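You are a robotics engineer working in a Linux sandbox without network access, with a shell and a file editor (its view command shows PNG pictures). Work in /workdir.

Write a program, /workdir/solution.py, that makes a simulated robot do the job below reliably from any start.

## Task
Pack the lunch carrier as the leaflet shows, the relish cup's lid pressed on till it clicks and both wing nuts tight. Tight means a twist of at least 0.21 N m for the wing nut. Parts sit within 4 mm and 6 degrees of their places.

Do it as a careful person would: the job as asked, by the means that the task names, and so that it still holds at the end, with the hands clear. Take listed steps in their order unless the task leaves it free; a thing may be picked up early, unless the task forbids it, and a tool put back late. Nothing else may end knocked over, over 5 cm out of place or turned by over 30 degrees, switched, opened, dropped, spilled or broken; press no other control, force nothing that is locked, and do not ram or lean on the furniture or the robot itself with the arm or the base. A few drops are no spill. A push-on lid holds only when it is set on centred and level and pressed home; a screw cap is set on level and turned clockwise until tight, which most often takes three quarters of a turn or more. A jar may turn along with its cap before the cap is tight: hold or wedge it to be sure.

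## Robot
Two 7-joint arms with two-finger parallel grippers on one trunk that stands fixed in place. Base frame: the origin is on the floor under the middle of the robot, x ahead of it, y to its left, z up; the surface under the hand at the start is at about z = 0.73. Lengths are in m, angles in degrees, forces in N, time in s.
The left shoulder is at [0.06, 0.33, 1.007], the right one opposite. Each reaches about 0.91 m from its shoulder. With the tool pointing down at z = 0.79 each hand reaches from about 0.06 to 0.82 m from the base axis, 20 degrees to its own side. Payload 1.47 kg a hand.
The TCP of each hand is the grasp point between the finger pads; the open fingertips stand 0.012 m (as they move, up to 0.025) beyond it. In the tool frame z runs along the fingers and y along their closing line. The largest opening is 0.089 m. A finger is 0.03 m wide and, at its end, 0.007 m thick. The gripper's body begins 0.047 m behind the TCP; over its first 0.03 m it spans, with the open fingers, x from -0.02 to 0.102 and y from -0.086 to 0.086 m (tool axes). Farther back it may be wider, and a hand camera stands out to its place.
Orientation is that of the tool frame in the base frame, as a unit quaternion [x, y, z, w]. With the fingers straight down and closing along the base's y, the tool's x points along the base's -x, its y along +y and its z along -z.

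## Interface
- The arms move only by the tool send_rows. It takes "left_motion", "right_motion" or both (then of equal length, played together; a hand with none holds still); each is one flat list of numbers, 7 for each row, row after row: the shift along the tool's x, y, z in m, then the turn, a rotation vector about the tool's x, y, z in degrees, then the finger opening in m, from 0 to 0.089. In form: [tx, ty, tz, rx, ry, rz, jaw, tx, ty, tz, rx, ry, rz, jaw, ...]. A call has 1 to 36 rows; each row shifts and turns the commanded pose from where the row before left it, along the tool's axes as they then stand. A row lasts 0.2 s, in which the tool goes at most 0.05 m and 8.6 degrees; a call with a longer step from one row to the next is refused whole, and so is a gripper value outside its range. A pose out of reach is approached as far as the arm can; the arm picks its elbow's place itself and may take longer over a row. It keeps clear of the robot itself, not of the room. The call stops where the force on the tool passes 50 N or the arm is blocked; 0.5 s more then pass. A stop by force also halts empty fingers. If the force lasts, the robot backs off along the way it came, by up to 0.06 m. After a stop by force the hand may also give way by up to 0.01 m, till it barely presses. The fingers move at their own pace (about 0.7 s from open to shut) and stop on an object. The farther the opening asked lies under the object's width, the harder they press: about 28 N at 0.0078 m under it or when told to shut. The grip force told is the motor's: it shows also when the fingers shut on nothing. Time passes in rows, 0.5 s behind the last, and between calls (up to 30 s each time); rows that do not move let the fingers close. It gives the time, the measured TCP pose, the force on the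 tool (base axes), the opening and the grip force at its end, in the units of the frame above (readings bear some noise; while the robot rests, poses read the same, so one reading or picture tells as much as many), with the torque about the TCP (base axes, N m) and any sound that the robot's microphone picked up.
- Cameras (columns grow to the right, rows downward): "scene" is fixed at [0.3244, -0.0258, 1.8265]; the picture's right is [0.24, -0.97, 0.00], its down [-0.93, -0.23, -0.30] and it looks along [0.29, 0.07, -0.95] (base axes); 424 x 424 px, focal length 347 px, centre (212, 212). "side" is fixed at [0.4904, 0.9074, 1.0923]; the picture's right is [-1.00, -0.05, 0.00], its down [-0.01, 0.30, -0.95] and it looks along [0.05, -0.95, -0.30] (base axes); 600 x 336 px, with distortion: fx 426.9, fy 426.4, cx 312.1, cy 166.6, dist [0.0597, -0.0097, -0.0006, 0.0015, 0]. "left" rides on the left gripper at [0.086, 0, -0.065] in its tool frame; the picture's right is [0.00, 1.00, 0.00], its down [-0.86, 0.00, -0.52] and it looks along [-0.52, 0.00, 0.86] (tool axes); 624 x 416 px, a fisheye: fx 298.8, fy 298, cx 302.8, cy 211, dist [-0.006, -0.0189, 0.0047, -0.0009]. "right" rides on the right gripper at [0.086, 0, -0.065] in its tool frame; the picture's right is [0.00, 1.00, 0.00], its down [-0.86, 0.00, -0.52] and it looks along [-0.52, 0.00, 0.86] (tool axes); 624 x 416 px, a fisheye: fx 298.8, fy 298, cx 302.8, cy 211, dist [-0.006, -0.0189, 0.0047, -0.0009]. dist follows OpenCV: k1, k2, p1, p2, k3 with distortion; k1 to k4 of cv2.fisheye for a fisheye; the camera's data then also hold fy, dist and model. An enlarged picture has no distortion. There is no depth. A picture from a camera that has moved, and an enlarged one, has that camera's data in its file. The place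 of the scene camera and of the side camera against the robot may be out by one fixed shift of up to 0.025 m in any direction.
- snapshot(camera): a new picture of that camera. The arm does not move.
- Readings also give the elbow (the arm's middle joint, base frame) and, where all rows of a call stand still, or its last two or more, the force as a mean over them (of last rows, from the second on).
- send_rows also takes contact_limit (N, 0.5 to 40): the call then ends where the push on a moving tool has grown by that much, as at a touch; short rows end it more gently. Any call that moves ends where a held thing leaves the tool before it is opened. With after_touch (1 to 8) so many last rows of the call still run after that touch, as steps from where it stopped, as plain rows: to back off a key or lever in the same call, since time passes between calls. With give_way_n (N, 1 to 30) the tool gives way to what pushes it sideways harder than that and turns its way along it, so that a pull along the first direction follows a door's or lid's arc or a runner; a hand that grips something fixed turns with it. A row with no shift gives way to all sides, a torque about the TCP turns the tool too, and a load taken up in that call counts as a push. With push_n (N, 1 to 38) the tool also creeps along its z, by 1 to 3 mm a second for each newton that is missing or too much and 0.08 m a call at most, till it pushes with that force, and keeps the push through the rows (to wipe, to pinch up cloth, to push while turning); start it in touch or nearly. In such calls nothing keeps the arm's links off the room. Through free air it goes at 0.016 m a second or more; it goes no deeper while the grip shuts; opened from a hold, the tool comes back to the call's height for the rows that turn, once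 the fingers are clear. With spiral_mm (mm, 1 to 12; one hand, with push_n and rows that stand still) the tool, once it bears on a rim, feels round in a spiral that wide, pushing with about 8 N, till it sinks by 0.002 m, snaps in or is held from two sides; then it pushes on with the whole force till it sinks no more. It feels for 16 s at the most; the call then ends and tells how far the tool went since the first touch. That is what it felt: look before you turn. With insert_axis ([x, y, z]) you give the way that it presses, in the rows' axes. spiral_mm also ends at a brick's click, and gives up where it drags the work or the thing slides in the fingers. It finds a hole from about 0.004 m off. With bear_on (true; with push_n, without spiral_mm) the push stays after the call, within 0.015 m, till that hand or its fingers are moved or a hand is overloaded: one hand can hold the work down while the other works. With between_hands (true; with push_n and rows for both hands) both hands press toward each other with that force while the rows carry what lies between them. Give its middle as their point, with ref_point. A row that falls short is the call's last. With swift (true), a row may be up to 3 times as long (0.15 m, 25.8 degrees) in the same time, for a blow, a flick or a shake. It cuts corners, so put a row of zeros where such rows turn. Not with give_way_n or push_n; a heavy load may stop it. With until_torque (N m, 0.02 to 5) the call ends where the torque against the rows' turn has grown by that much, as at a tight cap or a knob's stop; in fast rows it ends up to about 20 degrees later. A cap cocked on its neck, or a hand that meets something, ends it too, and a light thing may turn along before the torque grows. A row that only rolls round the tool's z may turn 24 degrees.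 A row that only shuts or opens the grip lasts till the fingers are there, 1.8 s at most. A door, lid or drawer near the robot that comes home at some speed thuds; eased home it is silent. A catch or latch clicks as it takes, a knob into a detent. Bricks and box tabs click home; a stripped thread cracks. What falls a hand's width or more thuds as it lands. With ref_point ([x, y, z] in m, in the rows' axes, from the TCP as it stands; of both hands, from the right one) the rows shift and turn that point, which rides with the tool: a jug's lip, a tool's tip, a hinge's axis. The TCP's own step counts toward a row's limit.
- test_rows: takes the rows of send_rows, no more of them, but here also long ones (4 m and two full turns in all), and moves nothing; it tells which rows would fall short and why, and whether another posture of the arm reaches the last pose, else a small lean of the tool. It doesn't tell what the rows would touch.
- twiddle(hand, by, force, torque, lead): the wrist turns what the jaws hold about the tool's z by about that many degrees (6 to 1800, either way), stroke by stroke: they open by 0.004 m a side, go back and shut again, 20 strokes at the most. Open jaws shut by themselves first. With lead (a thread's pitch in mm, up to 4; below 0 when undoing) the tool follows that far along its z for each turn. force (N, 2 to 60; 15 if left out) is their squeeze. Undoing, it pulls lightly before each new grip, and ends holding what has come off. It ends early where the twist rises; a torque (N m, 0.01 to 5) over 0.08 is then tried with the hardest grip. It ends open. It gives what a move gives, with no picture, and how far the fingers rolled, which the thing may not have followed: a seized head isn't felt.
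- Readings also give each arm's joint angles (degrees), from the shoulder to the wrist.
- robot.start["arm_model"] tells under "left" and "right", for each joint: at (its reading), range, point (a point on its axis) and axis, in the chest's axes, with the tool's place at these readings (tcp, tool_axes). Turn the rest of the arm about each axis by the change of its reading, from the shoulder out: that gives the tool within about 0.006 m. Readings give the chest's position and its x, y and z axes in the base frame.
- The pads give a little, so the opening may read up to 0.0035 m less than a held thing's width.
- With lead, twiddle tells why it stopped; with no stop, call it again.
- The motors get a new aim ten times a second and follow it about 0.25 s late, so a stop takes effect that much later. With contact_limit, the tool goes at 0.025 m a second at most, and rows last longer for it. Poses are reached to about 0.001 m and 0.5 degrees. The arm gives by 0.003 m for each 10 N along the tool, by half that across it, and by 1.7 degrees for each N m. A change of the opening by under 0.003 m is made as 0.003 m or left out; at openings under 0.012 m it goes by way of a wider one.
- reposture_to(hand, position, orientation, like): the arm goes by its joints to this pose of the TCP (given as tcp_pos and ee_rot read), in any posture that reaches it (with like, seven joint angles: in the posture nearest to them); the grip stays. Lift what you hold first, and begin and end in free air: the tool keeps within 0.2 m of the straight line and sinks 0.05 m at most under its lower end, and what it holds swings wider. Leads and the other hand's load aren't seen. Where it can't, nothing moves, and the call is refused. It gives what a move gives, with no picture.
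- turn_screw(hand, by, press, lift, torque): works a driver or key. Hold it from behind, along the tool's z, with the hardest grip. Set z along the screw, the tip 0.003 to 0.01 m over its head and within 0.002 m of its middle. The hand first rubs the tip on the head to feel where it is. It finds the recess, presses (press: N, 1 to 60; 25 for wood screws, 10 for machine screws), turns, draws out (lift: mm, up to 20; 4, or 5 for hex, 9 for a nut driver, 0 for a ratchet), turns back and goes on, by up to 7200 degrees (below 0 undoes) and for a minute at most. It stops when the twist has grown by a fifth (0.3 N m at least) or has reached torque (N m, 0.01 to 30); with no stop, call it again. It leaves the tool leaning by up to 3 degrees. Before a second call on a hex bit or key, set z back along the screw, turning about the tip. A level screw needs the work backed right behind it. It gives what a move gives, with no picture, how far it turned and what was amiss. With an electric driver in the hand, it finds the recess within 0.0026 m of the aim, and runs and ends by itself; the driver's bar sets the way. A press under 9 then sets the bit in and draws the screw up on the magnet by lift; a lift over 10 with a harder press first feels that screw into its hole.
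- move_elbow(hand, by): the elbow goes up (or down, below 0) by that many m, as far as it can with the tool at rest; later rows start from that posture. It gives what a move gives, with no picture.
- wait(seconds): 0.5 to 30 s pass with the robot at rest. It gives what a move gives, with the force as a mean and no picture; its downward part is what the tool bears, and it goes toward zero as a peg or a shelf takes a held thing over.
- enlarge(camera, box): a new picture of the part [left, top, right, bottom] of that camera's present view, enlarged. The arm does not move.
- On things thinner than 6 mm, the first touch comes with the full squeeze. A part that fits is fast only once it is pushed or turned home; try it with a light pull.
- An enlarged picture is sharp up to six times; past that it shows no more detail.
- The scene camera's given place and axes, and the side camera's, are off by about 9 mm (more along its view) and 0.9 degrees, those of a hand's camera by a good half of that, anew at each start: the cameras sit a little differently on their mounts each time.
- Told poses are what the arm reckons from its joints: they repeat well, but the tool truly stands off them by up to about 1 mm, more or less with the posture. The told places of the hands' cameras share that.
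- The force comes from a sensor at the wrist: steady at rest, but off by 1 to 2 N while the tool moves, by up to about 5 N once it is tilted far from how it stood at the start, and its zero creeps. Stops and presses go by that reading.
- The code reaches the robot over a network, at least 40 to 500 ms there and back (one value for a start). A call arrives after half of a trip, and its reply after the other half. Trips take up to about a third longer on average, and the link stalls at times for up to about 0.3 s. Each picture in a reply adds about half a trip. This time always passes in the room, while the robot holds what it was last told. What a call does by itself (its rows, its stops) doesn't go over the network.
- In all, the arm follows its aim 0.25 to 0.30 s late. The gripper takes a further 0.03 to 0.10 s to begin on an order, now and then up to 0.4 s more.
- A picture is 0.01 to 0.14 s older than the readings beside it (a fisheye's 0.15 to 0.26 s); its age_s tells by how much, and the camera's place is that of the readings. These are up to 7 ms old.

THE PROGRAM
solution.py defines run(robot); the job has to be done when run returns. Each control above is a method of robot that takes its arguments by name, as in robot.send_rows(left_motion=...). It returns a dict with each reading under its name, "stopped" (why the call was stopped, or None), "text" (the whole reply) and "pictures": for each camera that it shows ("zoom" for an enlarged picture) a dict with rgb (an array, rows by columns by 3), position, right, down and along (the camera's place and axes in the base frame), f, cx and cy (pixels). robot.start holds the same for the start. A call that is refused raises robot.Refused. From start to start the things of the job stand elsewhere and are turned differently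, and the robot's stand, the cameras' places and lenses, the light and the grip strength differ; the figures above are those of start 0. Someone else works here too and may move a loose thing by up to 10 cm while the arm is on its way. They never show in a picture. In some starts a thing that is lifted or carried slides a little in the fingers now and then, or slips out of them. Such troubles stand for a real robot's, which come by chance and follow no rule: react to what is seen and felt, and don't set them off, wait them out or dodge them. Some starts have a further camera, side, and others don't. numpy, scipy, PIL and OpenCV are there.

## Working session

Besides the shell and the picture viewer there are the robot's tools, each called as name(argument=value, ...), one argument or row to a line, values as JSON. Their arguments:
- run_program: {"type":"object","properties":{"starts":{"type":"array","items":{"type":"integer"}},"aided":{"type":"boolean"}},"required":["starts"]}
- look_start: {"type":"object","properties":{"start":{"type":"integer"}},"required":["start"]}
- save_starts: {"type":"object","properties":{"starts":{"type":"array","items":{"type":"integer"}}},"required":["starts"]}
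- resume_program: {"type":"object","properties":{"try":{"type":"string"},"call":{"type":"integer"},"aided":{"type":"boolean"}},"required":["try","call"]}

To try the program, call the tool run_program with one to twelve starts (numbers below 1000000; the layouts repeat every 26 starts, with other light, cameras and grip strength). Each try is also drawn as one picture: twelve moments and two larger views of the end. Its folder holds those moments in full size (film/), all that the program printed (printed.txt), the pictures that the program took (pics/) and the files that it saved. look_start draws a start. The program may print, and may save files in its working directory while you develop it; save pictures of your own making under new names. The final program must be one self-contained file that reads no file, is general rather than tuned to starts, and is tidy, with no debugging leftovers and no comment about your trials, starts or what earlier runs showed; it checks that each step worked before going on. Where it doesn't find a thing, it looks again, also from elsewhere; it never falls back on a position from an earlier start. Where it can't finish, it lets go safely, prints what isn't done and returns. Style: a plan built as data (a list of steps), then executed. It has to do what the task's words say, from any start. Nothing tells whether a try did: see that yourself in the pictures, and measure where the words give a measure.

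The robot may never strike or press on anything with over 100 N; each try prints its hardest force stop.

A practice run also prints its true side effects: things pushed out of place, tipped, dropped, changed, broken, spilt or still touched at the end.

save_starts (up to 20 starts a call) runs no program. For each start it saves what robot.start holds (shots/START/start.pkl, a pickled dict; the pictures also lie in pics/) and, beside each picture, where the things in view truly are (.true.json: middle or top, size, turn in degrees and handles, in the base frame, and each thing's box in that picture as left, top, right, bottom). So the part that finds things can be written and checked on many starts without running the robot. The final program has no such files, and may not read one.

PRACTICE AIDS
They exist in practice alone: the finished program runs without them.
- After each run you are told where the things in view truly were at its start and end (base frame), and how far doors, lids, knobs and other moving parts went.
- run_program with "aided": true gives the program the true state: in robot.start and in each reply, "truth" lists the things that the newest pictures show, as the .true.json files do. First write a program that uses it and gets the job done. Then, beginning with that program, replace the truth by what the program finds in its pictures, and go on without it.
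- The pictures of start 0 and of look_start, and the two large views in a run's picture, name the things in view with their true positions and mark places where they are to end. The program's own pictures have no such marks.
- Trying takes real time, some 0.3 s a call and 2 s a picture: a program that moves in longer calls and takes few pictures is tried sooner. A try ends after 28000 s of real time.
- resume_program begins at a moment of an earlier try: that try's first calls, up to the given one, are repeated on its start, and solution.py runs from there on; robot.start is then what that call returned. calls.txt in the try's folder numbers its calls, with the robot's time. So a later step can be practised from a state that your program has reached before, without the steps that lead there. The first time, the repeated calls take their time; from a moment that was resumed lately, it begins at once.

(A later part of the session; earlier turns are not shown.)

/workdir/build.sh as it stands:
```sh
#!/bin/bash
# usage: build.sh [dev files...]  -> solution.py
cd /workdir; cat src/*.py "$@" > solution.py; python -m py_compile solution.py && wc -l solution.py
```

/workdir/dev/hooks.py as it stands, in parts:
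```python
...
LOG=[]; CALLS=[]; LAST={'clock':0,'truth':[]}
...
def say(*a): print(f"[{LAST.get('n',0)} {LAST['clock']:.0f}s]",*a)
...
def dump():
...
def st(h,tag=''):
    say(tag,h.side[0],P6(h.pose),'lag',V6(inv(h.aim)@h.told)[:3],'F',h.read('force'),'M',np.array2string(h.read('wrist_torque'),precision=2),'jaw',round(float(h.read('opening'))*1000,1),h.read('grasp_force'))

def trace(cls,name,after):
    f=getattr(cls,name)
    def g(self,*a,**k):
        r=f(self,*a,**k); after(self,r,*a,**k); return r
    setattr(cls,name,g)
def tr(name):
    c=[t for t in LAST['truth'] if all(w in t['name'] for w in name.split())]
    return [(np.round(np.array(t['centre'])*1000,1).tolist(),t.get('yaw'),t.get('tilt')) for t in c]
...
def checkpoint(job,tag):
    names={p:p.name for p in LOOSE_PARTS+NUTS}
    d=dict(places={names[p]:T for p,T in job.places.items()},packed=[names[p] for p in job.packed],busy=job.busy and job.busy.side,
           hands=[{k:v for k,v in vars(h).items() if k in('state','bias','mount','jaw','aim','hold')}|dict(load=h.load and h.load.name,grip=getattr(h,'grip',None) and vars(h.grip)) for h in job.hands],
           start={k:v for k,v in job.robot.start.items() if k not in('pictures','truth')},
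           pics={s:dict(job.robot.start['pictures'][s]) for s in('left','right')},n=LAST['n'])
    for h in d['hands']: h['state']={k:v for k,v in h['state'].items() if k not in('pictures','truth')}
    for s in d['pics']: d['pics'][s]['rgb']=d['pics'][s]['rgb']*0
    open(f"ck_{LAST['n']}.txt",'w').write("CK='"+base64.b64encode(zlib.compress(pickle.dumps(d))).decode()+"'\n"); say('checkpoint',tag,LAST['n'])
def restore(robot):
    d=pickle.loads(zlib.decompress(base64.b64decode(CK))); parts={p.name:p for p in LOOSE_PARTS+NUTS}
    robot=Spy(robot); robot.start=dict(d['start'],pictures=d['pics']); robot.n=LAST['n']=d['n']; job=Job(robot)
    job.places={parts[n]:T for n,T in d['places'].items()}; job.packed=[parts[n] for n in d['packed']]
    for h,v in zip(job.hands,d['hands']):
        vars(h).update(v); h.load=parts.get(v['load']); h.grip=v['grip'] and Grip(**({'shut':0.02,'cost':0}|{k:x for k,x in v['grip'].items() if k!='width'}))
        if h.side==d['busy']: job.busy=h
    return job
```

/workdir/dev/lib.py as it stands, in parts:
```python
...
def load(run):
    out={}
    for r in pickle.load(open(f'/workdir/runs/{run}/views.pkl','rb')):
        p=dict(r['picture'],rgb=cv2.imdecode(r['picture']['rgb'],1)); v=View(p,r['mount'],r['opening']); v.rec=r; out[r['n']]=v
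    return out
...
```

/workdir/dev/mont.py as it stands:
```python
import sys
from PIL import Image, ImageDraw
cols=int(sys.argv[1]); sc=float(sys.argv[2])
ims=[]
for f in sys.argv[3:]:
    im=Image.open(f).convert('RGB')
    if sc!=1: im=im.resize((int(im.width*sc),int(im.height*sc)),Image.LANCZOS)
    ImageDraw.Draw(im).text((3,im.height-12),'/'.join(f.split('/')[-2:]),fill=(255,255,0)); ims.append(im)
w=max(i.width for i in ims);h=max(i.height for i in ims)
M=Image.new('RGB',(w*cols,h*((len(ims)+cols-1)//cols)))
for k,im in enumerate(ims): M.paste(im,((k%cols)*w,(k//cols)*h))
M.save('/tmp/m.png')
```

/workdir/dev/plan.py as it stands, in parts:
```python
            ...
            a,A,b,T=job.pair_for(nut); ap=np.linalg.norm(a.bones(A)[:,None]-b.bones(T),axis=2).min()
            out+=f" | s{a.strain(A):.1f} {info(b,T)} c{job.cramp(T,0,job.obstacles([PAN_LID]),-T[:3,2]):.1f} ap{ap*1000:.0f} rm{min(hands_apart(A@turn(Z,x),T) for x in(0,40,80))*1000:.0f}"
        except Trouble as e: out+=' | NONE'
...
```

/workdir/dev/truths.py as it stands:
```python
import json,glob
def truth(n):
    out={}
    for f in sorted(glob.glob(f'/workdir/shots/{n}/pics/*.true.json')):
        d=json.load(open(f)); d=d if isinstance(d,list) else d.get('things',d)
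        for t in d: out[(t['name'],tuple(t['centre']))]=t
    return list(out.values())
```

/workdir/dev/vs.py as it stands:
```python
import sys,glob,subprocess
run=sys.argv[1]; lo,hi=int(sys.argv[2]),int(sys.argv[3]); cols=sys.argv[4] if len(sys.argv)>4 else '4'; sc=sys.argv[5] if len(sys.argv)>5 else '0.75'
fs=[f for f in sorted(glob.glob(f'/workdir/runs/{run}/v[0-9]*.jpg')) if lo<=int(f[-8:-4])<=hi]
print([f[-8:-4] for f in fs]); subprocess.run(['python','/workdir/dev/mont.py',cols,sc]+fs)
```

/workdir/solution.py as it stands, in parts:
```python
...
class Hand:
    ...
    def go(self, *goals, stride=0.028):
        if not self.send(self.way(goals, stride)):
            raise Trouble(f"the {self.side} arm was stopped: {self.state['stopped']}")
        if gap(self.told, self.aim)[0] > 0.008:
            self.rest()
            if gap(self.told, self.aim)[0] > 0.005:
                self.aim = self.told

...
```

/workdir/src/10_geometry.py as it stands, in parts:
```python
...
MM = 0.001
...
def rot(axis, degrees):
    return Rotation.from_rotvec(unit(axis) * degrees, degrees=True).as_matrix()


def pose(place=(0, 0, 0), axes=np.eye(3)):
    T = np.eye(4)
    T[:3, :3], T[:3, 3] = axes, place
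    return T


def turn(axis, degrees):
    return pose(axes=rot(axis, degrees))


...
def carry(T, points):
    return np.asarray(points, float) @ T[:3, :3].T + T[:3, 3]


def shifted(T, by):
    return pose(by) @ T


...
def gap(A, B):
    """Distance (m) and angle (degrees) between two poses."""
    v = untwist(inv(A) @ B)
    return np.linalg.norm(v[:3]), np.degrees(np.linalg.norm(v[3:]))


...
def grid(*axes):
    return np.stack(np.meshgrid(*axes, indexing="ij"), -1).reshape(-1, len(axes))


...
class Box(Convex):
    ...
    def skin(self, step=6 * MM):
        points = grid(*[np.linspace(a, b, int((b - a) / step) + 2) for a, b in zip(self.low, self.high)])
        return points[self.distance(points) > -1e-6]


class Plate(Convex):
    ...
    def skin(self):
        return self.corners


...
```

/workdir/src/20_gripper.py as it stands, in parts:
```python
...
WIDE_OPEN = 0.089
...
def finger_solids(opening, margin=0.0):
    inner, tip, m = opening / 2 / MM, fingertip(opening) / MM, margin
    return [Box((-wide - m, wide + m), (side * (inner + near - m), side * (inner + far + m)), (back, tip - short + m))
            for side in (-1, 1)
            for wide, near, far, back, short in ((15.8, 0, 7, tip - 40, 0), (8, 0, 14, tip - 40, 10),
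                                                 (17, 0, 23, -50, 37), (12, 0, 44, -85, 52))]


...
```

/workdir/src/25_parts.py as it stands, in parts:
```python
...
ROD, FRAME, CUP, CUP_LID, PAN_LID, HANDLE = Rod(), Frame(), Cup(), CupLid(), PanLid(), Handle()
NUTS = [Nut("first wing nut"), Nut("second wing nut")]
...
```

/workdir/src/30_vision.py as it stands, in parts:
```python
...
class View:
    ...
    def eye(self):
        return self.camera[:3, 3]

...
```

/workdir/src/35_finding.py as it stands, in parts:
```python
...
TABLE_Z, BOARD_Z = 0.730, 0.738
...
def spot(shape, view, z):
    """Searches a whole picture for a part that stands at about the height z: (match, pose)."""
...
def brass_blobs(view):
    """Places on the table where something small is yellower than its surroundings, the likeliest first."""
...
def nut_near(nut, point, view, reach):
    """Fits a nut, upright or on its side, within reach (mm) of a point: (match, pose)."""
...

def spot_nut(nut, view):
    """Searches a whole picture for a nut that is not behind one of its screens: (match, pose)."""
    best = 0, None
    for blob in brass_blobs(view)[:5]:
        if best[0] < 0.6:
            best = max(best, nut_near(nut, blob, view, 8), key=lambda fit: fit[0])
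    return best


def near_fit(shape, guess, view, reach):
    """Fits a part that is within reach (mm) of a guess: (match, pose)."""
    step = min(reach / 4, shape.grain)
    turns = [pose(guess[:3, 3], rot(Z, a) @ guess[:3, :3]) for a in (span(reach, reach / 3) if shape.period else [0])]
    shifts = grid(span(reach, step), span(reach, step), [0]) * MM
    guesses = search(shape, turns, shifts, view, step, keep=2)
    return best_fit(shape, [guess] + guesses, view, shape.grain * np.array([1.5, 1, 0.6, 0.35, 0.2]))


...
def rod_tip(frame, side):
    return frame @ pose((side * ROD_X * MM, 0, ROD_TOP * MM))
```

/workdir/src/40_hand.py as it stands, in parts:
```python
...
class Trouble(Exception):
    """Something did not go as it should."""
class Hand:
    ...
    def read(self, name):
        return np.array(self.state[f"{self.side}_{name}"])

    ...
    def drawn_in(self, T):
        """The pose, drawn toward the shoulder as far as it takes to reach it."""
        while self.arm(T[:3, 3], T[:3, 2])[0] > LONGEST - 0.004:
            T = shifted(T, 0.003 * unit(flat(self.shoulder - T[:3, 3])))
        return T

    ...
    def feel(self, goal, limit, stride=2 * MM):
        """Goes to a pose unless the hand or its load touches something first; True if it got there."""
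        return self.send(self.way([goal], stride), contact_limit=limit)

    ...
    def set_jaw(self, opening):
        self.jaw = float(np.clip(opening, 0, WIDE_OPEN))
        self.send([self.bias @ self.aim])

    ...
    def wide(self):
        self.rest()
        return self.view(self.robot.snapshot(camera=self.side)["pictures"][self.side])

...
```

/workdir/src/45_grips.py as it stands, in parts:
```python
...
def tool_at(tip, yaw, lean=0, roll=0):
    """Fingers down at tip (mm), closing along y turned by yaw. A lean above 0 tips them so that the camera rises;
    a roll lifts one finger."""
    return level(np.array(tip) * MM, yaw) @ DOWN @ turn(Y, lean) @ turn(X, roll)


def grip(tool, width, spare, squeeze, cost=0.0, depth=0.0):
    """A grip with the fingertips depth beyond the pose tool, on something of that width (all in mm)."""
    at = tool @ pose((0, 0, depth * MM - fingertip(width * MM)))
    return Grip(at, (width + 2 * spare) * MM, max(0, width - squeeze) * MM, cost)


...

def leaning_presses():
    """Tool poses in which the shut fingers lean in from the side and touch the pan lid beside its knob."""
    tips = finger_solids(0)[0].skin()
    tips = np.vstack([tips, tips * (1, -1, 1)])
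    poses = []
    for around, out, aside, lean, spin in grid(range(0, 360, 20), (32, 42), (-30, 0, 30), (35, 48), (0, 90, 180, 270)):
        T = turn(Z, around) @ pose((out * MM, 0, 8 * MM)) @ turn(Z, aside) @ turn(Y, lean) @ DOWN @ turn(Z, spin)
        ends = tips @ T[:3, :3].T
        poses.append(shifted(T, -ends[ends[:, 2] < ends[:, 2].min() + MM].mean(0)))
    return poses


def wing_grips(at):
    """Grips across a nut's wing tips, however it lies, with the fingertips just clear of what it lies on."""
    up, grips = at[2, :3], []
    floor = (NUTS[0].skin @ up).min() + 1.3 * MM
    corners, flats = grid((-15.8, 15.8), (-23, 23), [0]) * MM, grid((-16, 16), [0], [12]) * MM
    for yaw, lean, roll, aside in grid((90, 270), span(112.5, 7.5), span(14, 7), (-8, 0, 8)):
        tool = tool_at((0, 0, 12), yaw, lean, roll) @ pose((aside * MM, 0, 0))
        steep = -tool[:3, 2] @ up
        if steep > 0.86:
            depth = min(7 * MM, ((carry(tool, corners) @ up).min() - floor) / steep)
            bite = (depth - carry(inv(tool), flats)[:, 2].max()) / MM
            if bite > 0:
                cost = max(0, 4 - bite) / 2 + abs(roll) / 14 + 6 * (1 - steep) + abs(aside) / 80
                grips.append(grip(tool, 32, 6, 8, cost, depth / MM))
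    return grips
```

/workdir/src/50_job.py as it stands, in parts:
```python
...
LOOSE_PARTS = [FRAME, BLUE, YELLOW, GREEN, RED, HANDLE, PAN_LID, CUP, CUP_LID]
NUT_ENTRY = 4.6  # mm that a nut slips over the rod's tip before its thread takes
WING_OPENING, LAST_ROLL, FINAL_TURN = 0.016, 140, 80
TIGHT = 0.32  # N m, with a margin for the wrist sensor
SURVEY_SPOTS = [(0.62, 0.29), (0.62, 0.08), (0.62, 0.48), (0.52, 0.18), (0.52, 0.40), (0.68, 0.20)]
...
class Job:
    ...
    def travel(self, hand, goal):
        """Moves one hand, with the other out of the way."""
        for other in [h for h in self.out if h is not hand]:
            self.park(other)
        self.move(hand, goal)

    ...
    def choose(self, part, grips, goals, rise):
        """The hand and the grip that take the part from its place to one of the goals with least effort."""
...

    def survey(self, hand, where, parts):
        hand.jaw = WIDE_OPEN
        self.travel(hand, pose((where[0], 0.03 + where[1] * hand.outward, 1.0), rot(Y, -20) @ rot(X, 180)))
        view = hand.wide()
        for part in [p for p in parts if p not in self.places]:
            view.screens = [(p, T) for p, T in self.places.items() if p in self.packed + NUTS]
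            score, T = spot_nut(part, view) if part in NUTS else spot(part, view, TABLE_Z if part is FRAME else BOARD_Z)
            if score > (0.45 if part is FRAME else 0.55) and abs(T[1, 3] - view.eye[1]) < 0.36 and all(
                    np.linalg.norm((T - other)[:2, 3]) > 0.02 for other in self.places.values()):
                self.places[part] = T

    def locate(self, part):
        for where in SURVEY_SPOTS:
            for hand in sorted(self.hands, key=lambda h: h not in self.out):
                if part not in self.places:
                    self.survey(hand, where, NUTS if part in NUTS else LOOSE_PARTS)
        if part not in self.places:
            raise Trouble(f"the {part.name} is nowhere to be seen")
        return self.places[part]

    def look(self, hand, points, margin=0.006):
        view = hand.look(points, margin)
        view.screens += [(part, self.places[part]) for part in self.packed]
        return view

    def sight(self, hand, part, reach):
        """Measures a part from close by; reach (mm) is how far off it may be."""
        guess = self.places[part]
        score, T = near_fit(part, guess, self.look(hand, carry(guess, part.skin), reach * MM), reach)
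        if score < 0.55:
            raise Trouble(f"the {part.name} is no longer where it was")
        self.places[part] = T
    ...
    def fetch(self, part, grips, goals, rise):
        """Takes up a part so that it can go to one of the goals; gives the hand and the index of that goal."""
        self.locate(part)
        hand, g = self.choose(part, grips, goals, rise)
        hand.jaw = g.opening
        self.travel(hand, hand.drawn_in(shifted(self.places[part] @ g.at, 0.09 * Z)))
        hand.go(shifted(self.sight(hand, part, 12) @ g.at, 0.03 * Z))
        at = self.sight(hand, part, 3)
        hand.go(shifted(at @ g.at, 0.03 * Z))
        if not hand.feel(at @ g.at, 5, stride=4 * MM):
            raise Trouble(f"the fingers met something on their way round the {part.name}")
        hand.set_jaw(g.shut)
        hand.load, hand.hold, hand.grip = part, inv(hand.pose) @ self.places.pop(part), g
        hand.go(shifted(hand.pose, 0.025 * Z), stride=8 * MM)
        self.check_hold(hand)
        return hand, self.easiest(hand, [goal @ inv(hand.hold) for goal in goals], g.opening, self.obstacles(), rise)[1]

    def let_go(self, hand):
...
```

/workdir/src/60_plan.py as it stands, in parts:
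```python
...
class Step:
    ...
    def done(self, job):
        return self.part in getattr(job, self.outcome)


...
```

```bash
cd /workdir && python - <<'EOF'
s=open('src/45_grips.py').read()
i=s.index('def leaning_presses'); j=s.index('def wing_grips')
s=s[:i]+'''def leaning_presses():
    """Tool poses in which the shut fingers lean in from the side and touch the pan lid beside its knob."""
    tips = np.vstack([solid.skin() for solid in finger_solids(0) if solid.high[2] > 0.01])
    poses = [turn(Z, around) @ pose((0.031, 0, 0)) @ turn(Z, aside) @ turn(Y, lean) @ grip(tool_at((0, 0, 0), spin), 0, 0, 0).at
             for around, aside, lean, spin in grid(range(10, 360, 20), (-25, 0, 25), (40, 50, 60), (0, 90, 180, 270))]
    return [shifted(T, (8 * MM - carry(T, tips)[:, 2].min()) * Z) for T in poses]


'''+s[j:]
open('src/45_grips.py','w').write(s)
EOF
sed -i 's/0.016, 140, 80/0.016, 140, 70/' src/50_job.py; sed -i 's/for x in(0,40,80)/for x in(0,35,70)/' dev/plan.py; python dev/plan.py 0 > /tmp/a.txt & cd /workdir; sleep 1; python dev/plan.py 1 > /tmp/b.txt; wait; cat /tmp/a.txt; grep -c NONE /tmp/b.txt; grep -o 'rm[0-9]*' /tmp/b.txt | sort | uniq -c | head -5
```

```text
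 0 | s0.0 r L564 b84 sw58 r56 lean60 az109 camz-0.9 s0.0 c3.2 ap220 rm40 | s0.0 l L462 b58 sw78 r54 lean60 az19 camz-0.9 s0.3 c1.1 ap156 rm26 4
 1 | s0.0 r L618 b85 sw59 r66 lean60 az118 camz-0.9 s0.5 c1.6 ap209 rm26 | s0.0 l L345 b47 sw94 r44 lean60 az-62 camz-0.0 s0.3 c1.7 ap212 rm61 4
 2 | NONE | s0.0 l L572 b98 sw48 r-48 lean60 az-121 camz-0.9 s0.0 c3.2 ap220 rm93 4
 3 | s0.0 l L472 b67 sw70 r-53 lean60 az-97 camz-0.9 s0.0 c3.2 ap220 rm39 | s0.0 r L390 b55 sw82 r49 lean60 az83 camz-0.9 s0.0 c3.2 ap220 rm39 3
 4 | s0.3 r L575 b95 sw50 r-40 lean60 az120 camz-0.0 s0.0 c1.7 ap212 rm64 | s0.0 l L395 b26 sw129 r53 lean60 az-60 camz-0.0 s2.5 c1.7 ap212 rm61 4
 5 | s0.2 l L525 b67 sw69 r58 lean60 az25 camz-0.9 s0.2 c1.1 ap156 rm62 | s0.0 l L609 b85 sw59 r-64 lean60 az-115 camz-0.9 s0.3 c3.2 ap220 rm93 4
 6 | s0.6 l L410 b48 sw90 r51 lean60 az12 camz-0.9 s0.5 c1.1 ap162 rm42 | s0.0 l L565 b82 sw59 r-57 lean60 az-108 camz-0.9 s0.0 c3.2 ap220 rm93 4
 7 | s0.1 l L517 b70 sw67 r-56 lean60 az-106 camz-0.9 s0.0 c1.6 ap209 rm26 | s0.8 r L392 b55 sw83 r-42 lean60 az74 camz-0.0 s0.0 c1.7 ap212 rm60 3
 8 | s0.0 r L357 b34 sw112 r43 lean60 az57 camz-0.9 s1.6 c3.2 ap220 rm44 | s0.0 l L417 b29 sw87 r-25 lean50 az-3 camz-0.0 s1.2 c1.5 ap163 rm21 4
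 9 | s0.0 r L384 b32 sw116 r-48 lean60 az60 camz-0.0 s1.8 c1.7 ap212 rm64 | s0.0 l L433 b56 sw80 r52 lean60 az20 camz-0.9 s0.4 c1.1 ap177 rm43 4
10 | s0.0 l L540 b68 sw68 r60 lean60 az25 camz-0.9 s0.2 c1.1 ap158 rm63 | s0.0 l L436 b27 sw119 r-46 lean60 az-15 camz-0.0 s2.3 c1.7 ap198 rm48 4
11 | s0.1 l L549 b81 sw60 r-35 lean60 az40 camz-0.0 s0.1 c1.7 ap154 rm62 | s0.0 r L586 b96 sw50 r-39 lean60 az125 camz-0.0 s0.0 c2.2 ap214 rm34 4
12 | s0.0 r L543 b86 sw56 r-39 lean60 az113 camz-0.0 s0.0 c1.7 ap198 rm39 | s0.7 r L384 b50 sw88 r49 lean60 az73 camz-0.9 s0.0 c1.1 ap194 rm62 3
13 | s0.4 l L582 b94 sw52 r-53 lean60 az-121 camz-0.9 s0.0 c1.4 ap197 rm61 | s0.5 l L411 b51 sw86 r-51 lean60 az-76 camz-0.9 s0.0 c1.1 ap194 rm62 4
14 | s0.1 l L603 b93 sw54 r33 lean60 az-127 camz-0.0 s0.1 c2.2 ap214 rm27 | s0.1 l L391 b33 sw111 r-45 lean60 az-67 camz-0.9 s1.6 c1.4 ap197 rm22 3
15 | NONE | s0.1 l L574 b86 sw57 r-56 lean60 az-106 camz-0.9 s0.0 c3.2 ap220 rm39 3
16 | s0.0 l L602 b88 sw57 r-60 lean60 az-115 camz-0.9 s0.1 c3.2 ap220 rm66 | s0.3 l L422 b43 sw94 r52 lean60 az5 camz-0.9 s0.9 c1.1 ap176 rm42 4
17 | s0.2 r L441 b54 sw82 r53 lean60 az88 camz-0.9 s0.0 c0.7 ap178 rm48 | s0.1 r L441 b54 sw82 r53 lean60 az88 camz-0.9 s0.0 c0.7 ap178 rm44 4
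18 | s0.2 r L392 b47 sw92 r-41 lean60 az75 camz-0.0 s0.2 c2.2 ap214 rm71 | s0.0 l L513 b80 sw60 r39 lean60 az-110 camz-0.0 s0.0 c1.7 ap212 rm60 4
19 | s0.0 l L596 b91 sw55 r33 lean60 az-125 camz-0.0 s0.0 c1.7 ap212 rm60 | NONE 4
20 | s0.3 r L594 b91 sw55 r57 lean60 az115 camz-0.9 s0.0 c3.2 ap220 rm93 | s0.0 l L600 b88 sw57 r-60 lean60 az-115 camz-0.9 s0.0 c3.2 ap220 rm39 4
21 | s0.3 r L585 b88 sw56 r57 lean60 az115 camz-0.9 s0.0 c3.2 ap220 rm94 | s0.0 l L585 b88 sw56 r-57 lean60 az-115 camz-0.9 s0.0 c3.2 ap220 rm39 4
22 | s0.1 r L416 b58 sw78 r51 lean60 az89 camz-0.9 s0.0 c3.2 ap220 rm92 | s0.0 l L527 b81 sw59 r38 lean60 az-111 camz-0.0 s0.0 c1.7 ap212 rm64 4
23 | s0.0 l L570 b100 sw46 r-46 lean60 az-123 camz-0.9 s0.0 c1.6 ap209 rm25 | s0.3 r L449 b45 sw90 r54 lean60 az82 camz-0.9 s0.3 c1.4 ap197 rm65 4
24 | s0.0 l L474 b67 sw69 r-53 lean60 az-92 camz-0.9 s0.0 c0.7 ap178 rm37 | s0.5 r L413 b42 sw97 r-40 lean60 az73 camz-0.0 s0.6 c1.7 ap198 rm39 3
25 | s0.1 l L572 b96 sw49 r-49 lean60 az-121 camz-0.9 s0.0 c1.6 ap209 rm26 | s0.0 r L416 b42 sw95 r51 lean60 az79 camz-0.9 s0.6 c3.2 ap220 rm93 4
0
      1 rm20
      2 rm23
      1 rm25
      1 rm26
      1 rm27
```

```bash
cd /workdir && python - <<'EOF'
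s=open('src/45_grips.py').read()
i=s.index('    poses = [turn(Z, around) @ pose((0.031'); j=s.index('    return [shifted(T, (8 * MM')
s=s[:i]+'''    poses = [turn(Z, around) @ pose((out * MM, 0, 0)) @ turn(Z, aside) @ turn(Y, lean) @ grip(tool_at(0 * Z, spin), 0, 0, 0).at
             for around, aside, (out, lean), spin in itertools.product(
                 range(0, 360, 15), (-25, 0, 25), ((33, 45), (35, 58), (38, 68)), (0, 90, 180, 270))]
'''+s[j:]
open('src/45_grips.py','w').write(s)
EOF
python -c "
import pickle; s=pickle.load(open('shots/0/start.pkl','rb')); print(s['arm_model']['left']['range'],s['arm_model']['right']['range'])"
python dev/plan.py 0 > /tmp/a.txt & cd /workdir; sleep 1; python dev/plan.py 2 > /tmp/b.txt; wait; cat /tmp/a.txt; grep -c NONE /tmp/b.txt; grep -o 'rm[0-9]*' /tmp/b.txt | sort | uniq -c | head -5
```

```text
[[-175.0, 175.0], [-116.0, 118.0], [-175.0, 175.0], [-3.0, 181.0], [-175.0, 175.0], [-95.0, 178.0], [-175.0, 175.0]] [[-175.0, 175.0], [-116.0, 118.0], [-175.0, 175.0], [-3.0, 181.0], [-175.0, 175.0], [-95.0, 178.0], [-175.0, 175.0]]
 0 | s0.0 r L550 b85 sw66 r-39 lean68 az104 camz-0.0 s0.0 c3.0 ap242 rm45 | s0.0 l L413 b54 sw100 r48 lean68 az-76 camz0.0 s0.3 c3.0 ap242 rm88 5
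 1 | s0.0 r L579 b78 sw72 r59 lean68 az108 camz-0.9 s0.0 c1.5 ap233 rm52 | s0.0 l L370 b64 sw87 r-40 lean68 az-72 camz-0.9 s0.0 c1.5 ap233 rm103 5
 2 | s0.0 r L598 b89 sw65 r58 lean68 az119 camz-0.9 s0.0 c1.5 ap233 rm53 | s0.0 l L357 b66 sw85 r51 lean68 az-76 camz0.0 s0.0 c3.0 ap242 rm93 5
 3 | s0.0 l L520 b82 sw68 r-49 lean68 az-107 camz-0.9 s0.0 c1.5 ap233 rm54 | s0.0 r L348 b54 sw102 r38 lean68 az73 camz-0.9 s0.4 c1.5 ap233 rm53 4
 4 | s0.0 r L545 b92 sw60 r48 lean68 az110 camz-0.9 s0.0 c1.5 ap233 rm52 | s0.0 l L424 b57 sw95 r47 lean68 az-85 camz0.0 s0.2 c3.0 ap242 rm94 5
 5 | s0.0 r L379 b58 sw95 r-50 lean68 az70 camz-0.0 s0.2 c3.0 ap242 rm45 | s0.0 l L593 b84 sw68 r31 lean68 az-110 camz0.0 s0.0 c3.0 ap242 rm94 5
 6 | s0.0 r L380 b43 sw119 r35 lean68 az62 camz-0.9 s1.3 c1.5 ap233 rm55 | s0.0 l L550 b83 sw68 r38 lean68 az-103 camz0.0 s0.0 c3.0 ap242 rm94 5
 7 | s0.1 l L562 b86 sw65 r-53 lean68 az-116 camz-0.9 s0.0 c1.5 ap233 rm54 | s0.8 r L440 b75 sw74 r44 lean68 az89 camz-0.9 s0.0 c1.5 ap223 rm85 4
 8 | s0.0 r L601 b99 sw58 r54 lean68 az117 camz-0.9 s0.0 c1.5 ap233 rm53 | s0.0 l L417 b54 sw99 r48 lean68 az-78 camz0.0 s0.3 c3.0 ap242 rm45 5
 9 | s0.0 r L386 b50 sw106 r40 lean68 az70 camz-0.9 s0.5 c1.5 ap233 rm104 | s0.0 l L573 b89 sw64 r-53 lean68 az-110 camz-0.9 s0.0 c1.5 ap233 rm53 5
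10 | s0.0 r L379 b60 sw93 r-50 lean68 az70 camz-0.0 s0.1 c3.0 ap242 rm70 | s0.0 l L598 b83 sw69 r30 lean68 az-110 camz0.0 s0.0 c3.0 ap242 rm84 5
11 | s0.1 l L376 b53 sw103 r-40 lean68 az-75 camz-0.9 s0.4 c1.6 ap218 rm32 | s0.0 r L553 b93 sw60 r49 lean68 az115 camz-0.9 s0.0 c1.5 ap223 rm40 4
12 | s0.0 r L576 b97 sw58 r50 lean68 az118 camz-0.9 s0.0 c1.6 ap218 rm49 | s0.7 r L370 b62 sw91 r40 lean68 az78 camz-0.9 s0.0 c1.6 ap218 rm75 4
13 | s0.0 l L569 b94 sw60 r-50 lean68 az-116 camz-0.9 s0.0 c1.5 ap211 rm61 | s0.5 l L397 b62 sw89 r-42 lean68 az-81 camz-0.9 s0.0 c1.6 ap218 rm75 4
14 | s0.1 l L565 b88 sw64 r-53 lean68 az-117 camz-0.9 s0.0 c1.5 ap223 rm39 | s0.1 l L371 b42 sw122 r-34 lean68 az-67 camz-0.9 s1.5 c1.6 ap218 rm43 4
15 | s0.0 r L455 b54 sw97 r-44 lean68 az79 camz-0.0 s0.2 c3.0 ap242 rm45 | s0.1 l L560 b86 sw65 r38 lean68 az-101 camz0.0 s0.0 c3.0 ap242 rm45 4
16 | s0.0 l L588 b87 sw65 r34 lean68 az-110 camz0.0 s0.0 c3.0 ap242 rm81 | s0.0 r L584 b91 sw63 r-36 lean68 az110 camz-0.0 s0.0 c3.0 ap242 rm45 5
17 | s0.2 r L405 b56 sw96 r42 lean68 az83 camz-0.9 s0.2 c1.6 ap205 rm73 | s0.1 r L570 b90 sw63 r53 lean68 az118 camz-0.9 s0.0 c1.5 ap223 rm56 4
18 | s0.2 r L421 b64 sw86 r44 lean68 az85 camz-0.9 s0.0 c1.5 ap223 rm85 | s0.0 l L463 b73 sw75 r-46 lean68 az-95 camz-0.9 s0.0 c1.5 ap223 rm87 5
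19 | s0.0 l L561 b86 sw66 r-53 lean68 az-115 camz-0.9 s0.0 c1.5 ap233 rm102 | s0.1 r L364 b65 sw87 r-51 lean68 az80 camz-0.0 s0.0 c3.0 ap242 rm95 4
20 | s0.3 r L581 b91 sw63 r-37 lean68 az110 camz-0.0 s0.0 c3.0 ap242 rm94 | s0.0 l L586 b87 sw66 r34 lean68 az-110 camz0.0 s0.0 c3.0 ap242 rm46 5
21 | s0.3 r L572 b88 sw64 r-37 lean68 az110 camz-0.0 s0.0 c3.0 ap242 rm94 | s0.0 l L381 b51 sw105 r51 lean68 az-70 camz0.0 s0.5 c3.0 ap242 rm77 5
22 | s0.1 r L373 b57 sw96 r40 lean68 az79 camz-0.9 s0.2 c1.5 ap233 rm104 | s0.0 l L490 b79 sw70 r-47 lean68 az-101 camz-0.9 s0.0 c1.5 ap233 rm104 5
23 | s0.0 l L529 b93 sw58 r-45 lean68 az-108 camz-0.9 s0.0 c1.5 ap223 rm40 | s0.3 r L429 b52 sw101 r44 lean68 az82 camz-0.9 s0.4 c1.6 ap218 rm80 5
24 | s0.0 l L544 b88 sw64 r-50 lean68 az-107 camz-0.9 s0.0 c1.5 ap211 rm52 | s0.5 r L389 b46 sw112 r38 lean68 az68 camz-0.9 s0.9 c1.6 ap218 rm54 4
25 | s0.1 l L543 b93 sw59 r-47 lean68 az-111 camz-0.9 s0.0 c1.5 ap233 rm54 | s0.0 r L419 b55 sw97 r-47 lean68 az84 camz-0.0 s0.3 c3.0 ap242 rm93 5
0
      1 rm102
      1 rm103
      1 rm104
      1 rm38
      1 rm40
```

```bash
cd /workdir && python - <<'EOF'
s=open('src/45_grips.py').read()
i=s.index('    poses = [turn(Z, around) @ pose((out'); j=s.index('    return [shifted(T, (8 * MM')
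s=s[:i]+'''    poses = [turn(Z, around) @ pose(0.032 * X) @ turn(Z, aside) @ turn(Y, lean) @ grip(tool_at(0 * Z, spin), 0, 0, 0).at
             for around, aside, lean, spin in grid(range(0, 360, 15), (-25, 0, 25), (55, 68), (0, 90, 180, 270))]
'''+s[j:]
open('src/45_grips.py','w').write(s)
s=open('dev/hooks.py').read()
s=s.replace("busy=job.busy and job.busy.side,","out=[h.side for h in job.out],snug=[names[p] for p in job.snug],fastened=[names[p] for p in job.fastened],")
s=s.replace("        if h.side==d['busy']: job.busy=h\n","        if h.side in d.get('out',[d.get('busy')]): job.out.append(h)\n    job.snug=[parts[n] for n in d.get('snug',[])]; job.fastened=[parts[n] for n in d.get('fastened',[])]\n")
s+='''trace(Hand,'bear_on',lambda h,r,*a,**k: st(h,'bearing'))
trace(Hand,'roll_by',lambda h,r,deg,step,**k: st(h,f'rolled {deg:.0f} {r}') if step<15 else 0)
trace(Job,'sight_rod',lambda j,r,h,side,reach: say('rod',r[2]*1000,'was',rod_tip(j.places[FRAME],side)[:3,3]*1000,f"q{LOG[-1]['fits'].get('rod',[0])[0]:.2f}"))
'''
open('dev/hooks.py','w').write(s)
EOF
cat > dev/x8.py <<'EOF'


def run(robot):
    job=restore(robot)
    try:
        for step in PLAN:
            if not step.done(job) and step.part is not CUP_LID:
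                say('####',step.text); step.action(job,step.part,*step.details); checkpoint(job,step.text); say(tr('nut'),tr('frame'))
    except Trouble as e: say('TROUBLE',e)
    finally: dump()
EOF
python dev/plan.py 3 | grep -c NONE; grep -n "checkpoint" runs/016_start6/printed.txt; grep -n "" runs/016_start6/calls.txt | tail -14 | head -4;  ./build.sh dev/hooks.py runs/016_start6/ck_402.txt dev/x8.py
```

```text
0
14:[402 612s] checkpoint handle 402
399:399 609.4 s send_rows
400:400 610.9 s send_rows
401:401 612.1 s wait
402:402 612.2 s enlarge
1584 solution.py
```

resume_program(
  try="016_start6",
  call=402,
  aided=true,
)

```text
start 6: the program ran to its end; ended at 699 s after 39 calls; force stops 0; side effects: lc board b is still touched; picture: runs/024_start6/film.png
truly, at the start (base frame, m): carrier frame middle [0.59, 0.013, 0.83], turned -83.0 degrees; blue lunch pan middle [0.588, -0.349, 0.759], turned 91.0 degrees; yellow lunch pan middle [0.51, 0.429, 0.759], turned 137.0 degrees; green lunch pan middle [0.53, -0.188, 0.759], turned 178.0 degrees; red lunch pan middle [0.56, 0.23, 0.759], turned 0.0 degrees; relish cup middle [0.77, 0.29, 0.75], turned -90.0 degrees; lunch pan lid middle [0.733, 0.385, 0.751], turned -90.0 degrees; carrier handle middle [0.735, -0.21, 0.778], turned -90.0 degrees; relish cup lid middle [0.735, 0.188, 0.744], turned -90.0 degrees; wing nut middle [0.649, -0.225, 0.745], turned -40.0 degrees; wing nut middle [0.76, -0.365, 0.747], turned -90.0 degrees; parts board middle [0.63, 0.305, 0.734], turned -90.0 degrees
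truly, at the end (base frame, m): carrier frame middle [0.59, 0.013, 0.83], turned -83.0 degrees; blue lunch pan middle [0.591, 0.012, 0.757], turned -83.0 degrees; yellow lunch pan middle [0.59, 0.013, 0.795], turned -82.0 degrees; green lunch pan middle [0.591, 0.013, 0.833], turned -83.0 degrees; red lunch pan middle [0.591, 0.012, 0.871], turned -83.0 degrees; lunch pan lid middle [0.592, 0.012, 0.9], turned 170.0 degrees; carrier handle middle [0.591, 0.012, 0.925], turned -83.0 degrees; wing nut middle [0.648, -0.224, 0.744], turned -40.0 degrees; wing nut middle [0.76, -0.365, 0.747], turned -90.0 degrees; parts board middle [0.63, -0.265, 0.734], turned -90.0 degrees; parts board middle [0.63, 0.305, 0.734], turned -90.0 degrees
[402 0s] #### set the first wing nut on a rod
[430 677s] == first wing nut right grip [ 2.5 21.6 17.2] y-90.0 t82.6 at [ 655.6 -215.9  742.8] y-39.1 t90.7
[435 690s] sight first wing nut [ 654.8 -216.8  744.2] y-40.6 t90.3 q0.84
[439 695s] sight first wing nut [ 655.1 -216.5  745. ] y-40.5 t90.1 q0.83
[441 699s] feel False tool [ 638.9 -227.7  768.5] y47.0 t166.6 F [0.  0.5 0.6]
[441 699s] TROUBLE the fingers met something on their way round the first wing nut
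```

```bash
cd /workdir && tail -8 runs/024_start6/log.txt | cut -c1-330; python dev/vs.py 024_start6 400 445 3 0.8
```

```text
432 688.2 send_rows r rows6 {} tcp=[0.6412, -0.2295, 0.8532] ee_=[0.906, 0.418, -0.045, 0.05] for=[0.3, 0.5, -0.2] wri=[-0.07, 0.04, 0.01] ope=0.0444 gra=0.0 joi=[5.6, 32.6, 8.2, 90.8, -12.7, 61.3, -30.3] 
433 689.3 wait r rows0 {'seconds': 0.5} tcp=[0.6412, -0.2297, 0.8541] ee_=[0.906, 0.418, -0.044, 0.05] for=[0.2, 0.5, -0.1] wri=[-0.07, 0.02, 0.01] ope=0.0444 gra=0.0 joi=[5.5, 32.5, 8.2, 90.9, -12.7, 61.3, -30.3] 
434 690.5 wait r rows0 {'seconds': 0.5} tcp=[0.6412, -0.2297, 0.854] ee_=[0.906, 0.418, -0.044, 0.05] for=[0.2, 0.5, -0.1] wri=[-0.08, 0.02, 0.02] ope=0.0444 gra=0.1 joi=[5.5, 32.5, 8.2, 90.9, -12.7, 61.3, -30.3] 
436 692.4 send_rows r rows3 {} tcp=[0.6377, -0.2283, 0.7945] ee_=[0.91, 0.402, -0.022, 0.105] for=[0.2, 0.4, -0.2] wri=[-0.06, 0.02, 0.0] ope=0.0444 gra=0.0 joi=[9.8, 34.8, 4.6, 98.4, -20.0, 48.9, -20.6] 
437 693.6 wait r rows0 {'seconds': 0.5} tcp=[0.638, -0.228, 0.795] ee_=[0.91, 0.401, -0.022, 0.105] for=[0.3, 0.3, -0.1] wri=[-0.06, 0.03, -0.01] ope=0.0444 gra=0.0 joi=[9.8, 34.8, 4.6, 98.4, -20.0, 48.9, -20.6] 
438 694.8 wait r rows0 {'seconds': 0.5} tcp=[0.638, -0.228, 0.795] ee_=[0.91, 0.401, -0.022, 0.105] for=[0.3, 0.5, -0.2] wri=[-0.07, 0.03, -0.01] ope=0.0444 gra=0.1 joi=[9.8, 34.8, 4.6, 98.4, -20.0, 48.9, -20.6] 
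440 696.1 send_rows r rows1 {} tcp=[0.6383, -0.2272, 0.7963] ee_=[0.909, 0.4, -0.02, 0.115] for=[0.2, 0.5, -0.3] wri=[-0.09, 0.03, 0.0] ope=0.0444 gra=0.1 joi=[10.7, 34.7, 4.0, 98.5, -21.0, 48.8, -19.3] 
441 698.7 send_rows r rows8 {'contact_limit': 5} tcp=[0.6379, -0.2276, 0.768] ee_=[0.909, 0.401, -0.021, 0.114] for=[0.0, 0.5, 0.6] wri=[-0.07, 0.04, 0.02] ope=0.0444 gra=0.7 joi=[10.9, 37.6, 3.5, 98.8, -21.8, 45.8, -18.4] stopped in row 8 (right hand): the force on the tool changed by as much as was asked; the commanded pose no
['0407', '0413', '0418', '0425', '0430', '0435', '0439']
```

View /tmp/m.png

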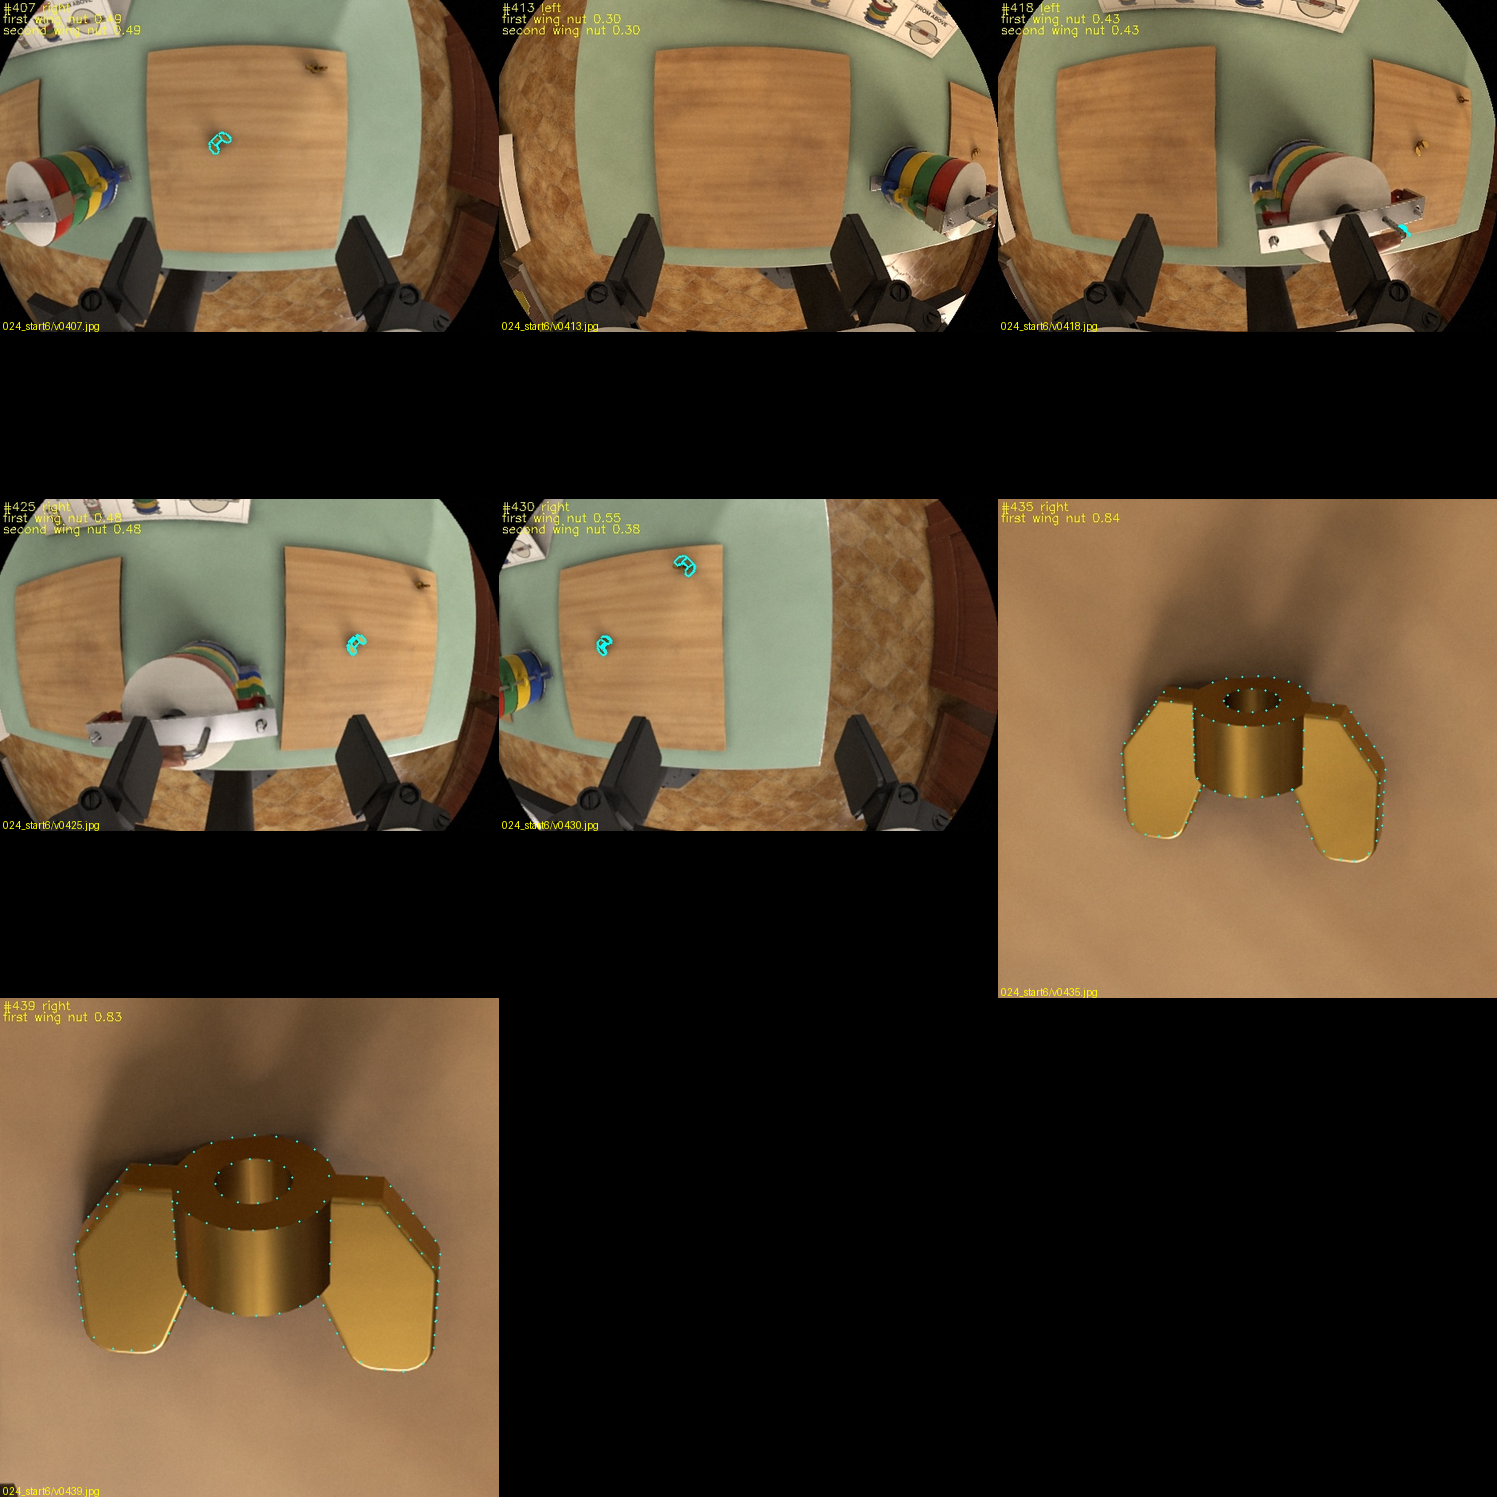

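```bash
cd /workdir && python - <<'EOF'
def sub(f,a,b,n=1):
    s=open(f).read(); assert a in s,(f,a); open(f,'w').write(s.replace(a,b,n))
def cut(f,a,b,new):
    s=open(f).read(); i=s.index(a); j=s.index(b,i); open(f,'w').write(s[:i]+new+s[j:])
cut('src/35_finding.py','def spot_nut','def near_fit','')
cut('src/50_job.py','    def survey(self','    def look(self','''    def survey(self, hand, where, parts):
        """Looks over the table from one place for those of the parts that are not known."""
        hand.jaw = WIDE_OPEN
        self.travel(hand, pose((where[0], 0.03 + where[1] * hand.outward, 1.0), rot(Y, -20) @ rot(X, 180)))
        view = hand.wide()
        view.screens = [(part, T) for part, T in self.places.items() if part in self.packed + NUTS]
        blobs = brass_blobs(view)[:5] if parts is NUTS else []
        for part in [p for p in parts if p not in self.places]:
            if part in NUTS:
                while blobs and part not in self.places:
                    blob = blobs.pop(0)
                    self.note(part, *nut_near(part, blob, self.look(hand, [blob], 0.03), 8))
            else:
                score, T = spot(part, view, TABLE_Z if part is FRAME else BOARD_Z)
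                self.note(part, score if T is not None and abs(T[1, 3] - view.eye[1]) < 0.36 else 0, T)

    def note(self, part, score, T):
        if score > (0.45 if part is FRAME else 0.55) and all(
                np.linalg.norm((T - other)[:2, 3]) > 0.02 for other in self.places.values()):
            self.places[part] = T

    def locate(self, part):
        for where in SURVEY_SPOTS:
            for hand in sorted(self.hands, key=lambda h: h not in self.out):
                if part not in self.places:
                    self.survey(hand, where, NUTS if part in NUTS else LOOSE_PARTS)
        if part not in self.places:
            raise Trouble(f"the {part.name} is nowhere to be seen")
        return self.places[part]

''')
cut('src/50_job.py','''        self.locate(part)
        hand, g = self.choose(part, grips, goals, rise)''','        hand.set_jaw(g.shut)','''        self.locate(part)
        for height, reach in ((0.09, 12), (0.03, 4)):
            hand, g = self.choose(part, grips, goals, rise)
            hand.jaw, over = g.opening, hand.drawn_in(shifted(self.places[part] @ g.at, height * Z))
            if np.less(gap(hand.pose, over), (0.1, 35)).all():
                hand.go(over)
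            else:
                self.travel(hand, over)
            at = self.sight(hand, part, reach)
        hand.go(shifted(at @ g.at, 0.03 * Z))
        if not hand.feel(at @ g.at, 5, stride=4 * MM):
            if gap(hand.pose, at @ g.at)[0] > 3 * MM:
                raise Trouble(f"the fingers met something on their way round the {part.name}")
            hand.go(shifted(hand.pose, 1.5 * MM * Z))
''')
EOF
./build.sh dev/hooks.py runs/016_start6/ck_402.txt dev/x8.py
```

```text
1590 solution.py
```

resume_program(
  try="016_start6",
  call=402,
  aided=true,
)

```text
start 6: the program ran to its end; ended at 667 s after 30 calls; force stops 0; side effects: lc nut0 is still touched; picture: runs/025_start6/film.png
truly, at the start (base frame, m): carrier frame middle [0.59, 0.013, 0.83], turned -83.0 degrees; blue lunch pan middle [0.588, -0.349, 0.759], turned 91.0 degrees; yellow lunch pan middle [0.51, 0.429, 0.759], turned 137.0 degrees; green lunch pan middle [0.53, -0.188, 0.759], turned 178.0 degrees; red lunch pan middle [0.56, 0.23, 0.759], turned 0.0 degrees; relish cup middle [0.77, 0.29, 0.75], turned -90.0 degrees; lunch pan lid middle [0.733, 0.385, 0.751], turned -90.0 degrees; carrier handle middle [0.735, -0.21, 0.778], turned -90.0 degrees; relish cup lid middle [0.735, 0.188, 0.744], turned -90.0 degrees; wing nut middle [0.649, -0.225, 0.745], turned -40.0 degrees; wing nut middle [0.76, -0.365, 0.747], turned -90.0 degrees; parts board middle [0.63, 0.305, 0.734], turned -90.0 degrees
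truly, at the end (base frame, m): carrier frame middle [0.59, 0.013, 0.83], turned -83.0 degrees; blue lunch pan middle [0.591, 0.012, 0.757], turned -83.0 degrees; yellow lunch pan middle [0.59, 0.013, 0.795], turned -82.0 degrees; green lunch pan middle [0.591, 0.013, 0.833], turned -83.0 degrees; red lunch pan middle [0.591, 0.012, 0.871], turned -83.0 degrees; lunch pan lid middle [0.592, 0.012, 0.9], turned 170.0 degrees; carrier handle middle [0.591, 0.012, 0.925], turned -83.0 degrees; wing nut middle [0.572, -0.09, 0.974], turned -159.0 degrees; wing nut middle [0.76, -0.365, 0.747], turned -90.0 degrees; parts board middle [0.63, -0.265, 0.734], turned -90.0 degrees; parts board middle [0.63, 0.305, 0.734], turned -90.0 degrees
[402 0s] #### set the first wing nut on a rod
[409 620s] == first wing nut right grip [ 0.  21.  17.3] y-90.0 t82.5 at [ 655.5 -216.   739.9] y-40.2 t90.6
[414 630s] sight first wing nut [ 653.3 -218.6  739.7] y-40.8 t90.9 q0.73
[414 630s] == first wing nut right grip [ 2.7 22.5 17.1] y-90.0 t82.6 at [ 653.3 -218.6  739.7] y-40.8 t90.9
[418 635s] sight first wing nut [ 654.7 -216.8  744.4] y-40.8 t90.4 q0.79
[420 639s] feel False tool [ 638.4 -228.1  768.4] y47.0 t166.9 F [0.3 0.8 0.4]
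[425 644s] hold vs plan [-0.4 -2.8 -2.1 -0.4  0.3 -0.1] q0.82 jaw 32.0 23.0
[429 664s] feel True load [572.2 -89.5 974.3] y-158.1 t0.2 F [-3.  -1.2 -0.2]
[430 665s] feel True load [572.  -89.3 964.2] y-158.1 t0.2 F [-3.  -1.1 -0.3]
[432 666s] TROUBLE a rod is not where it was
```

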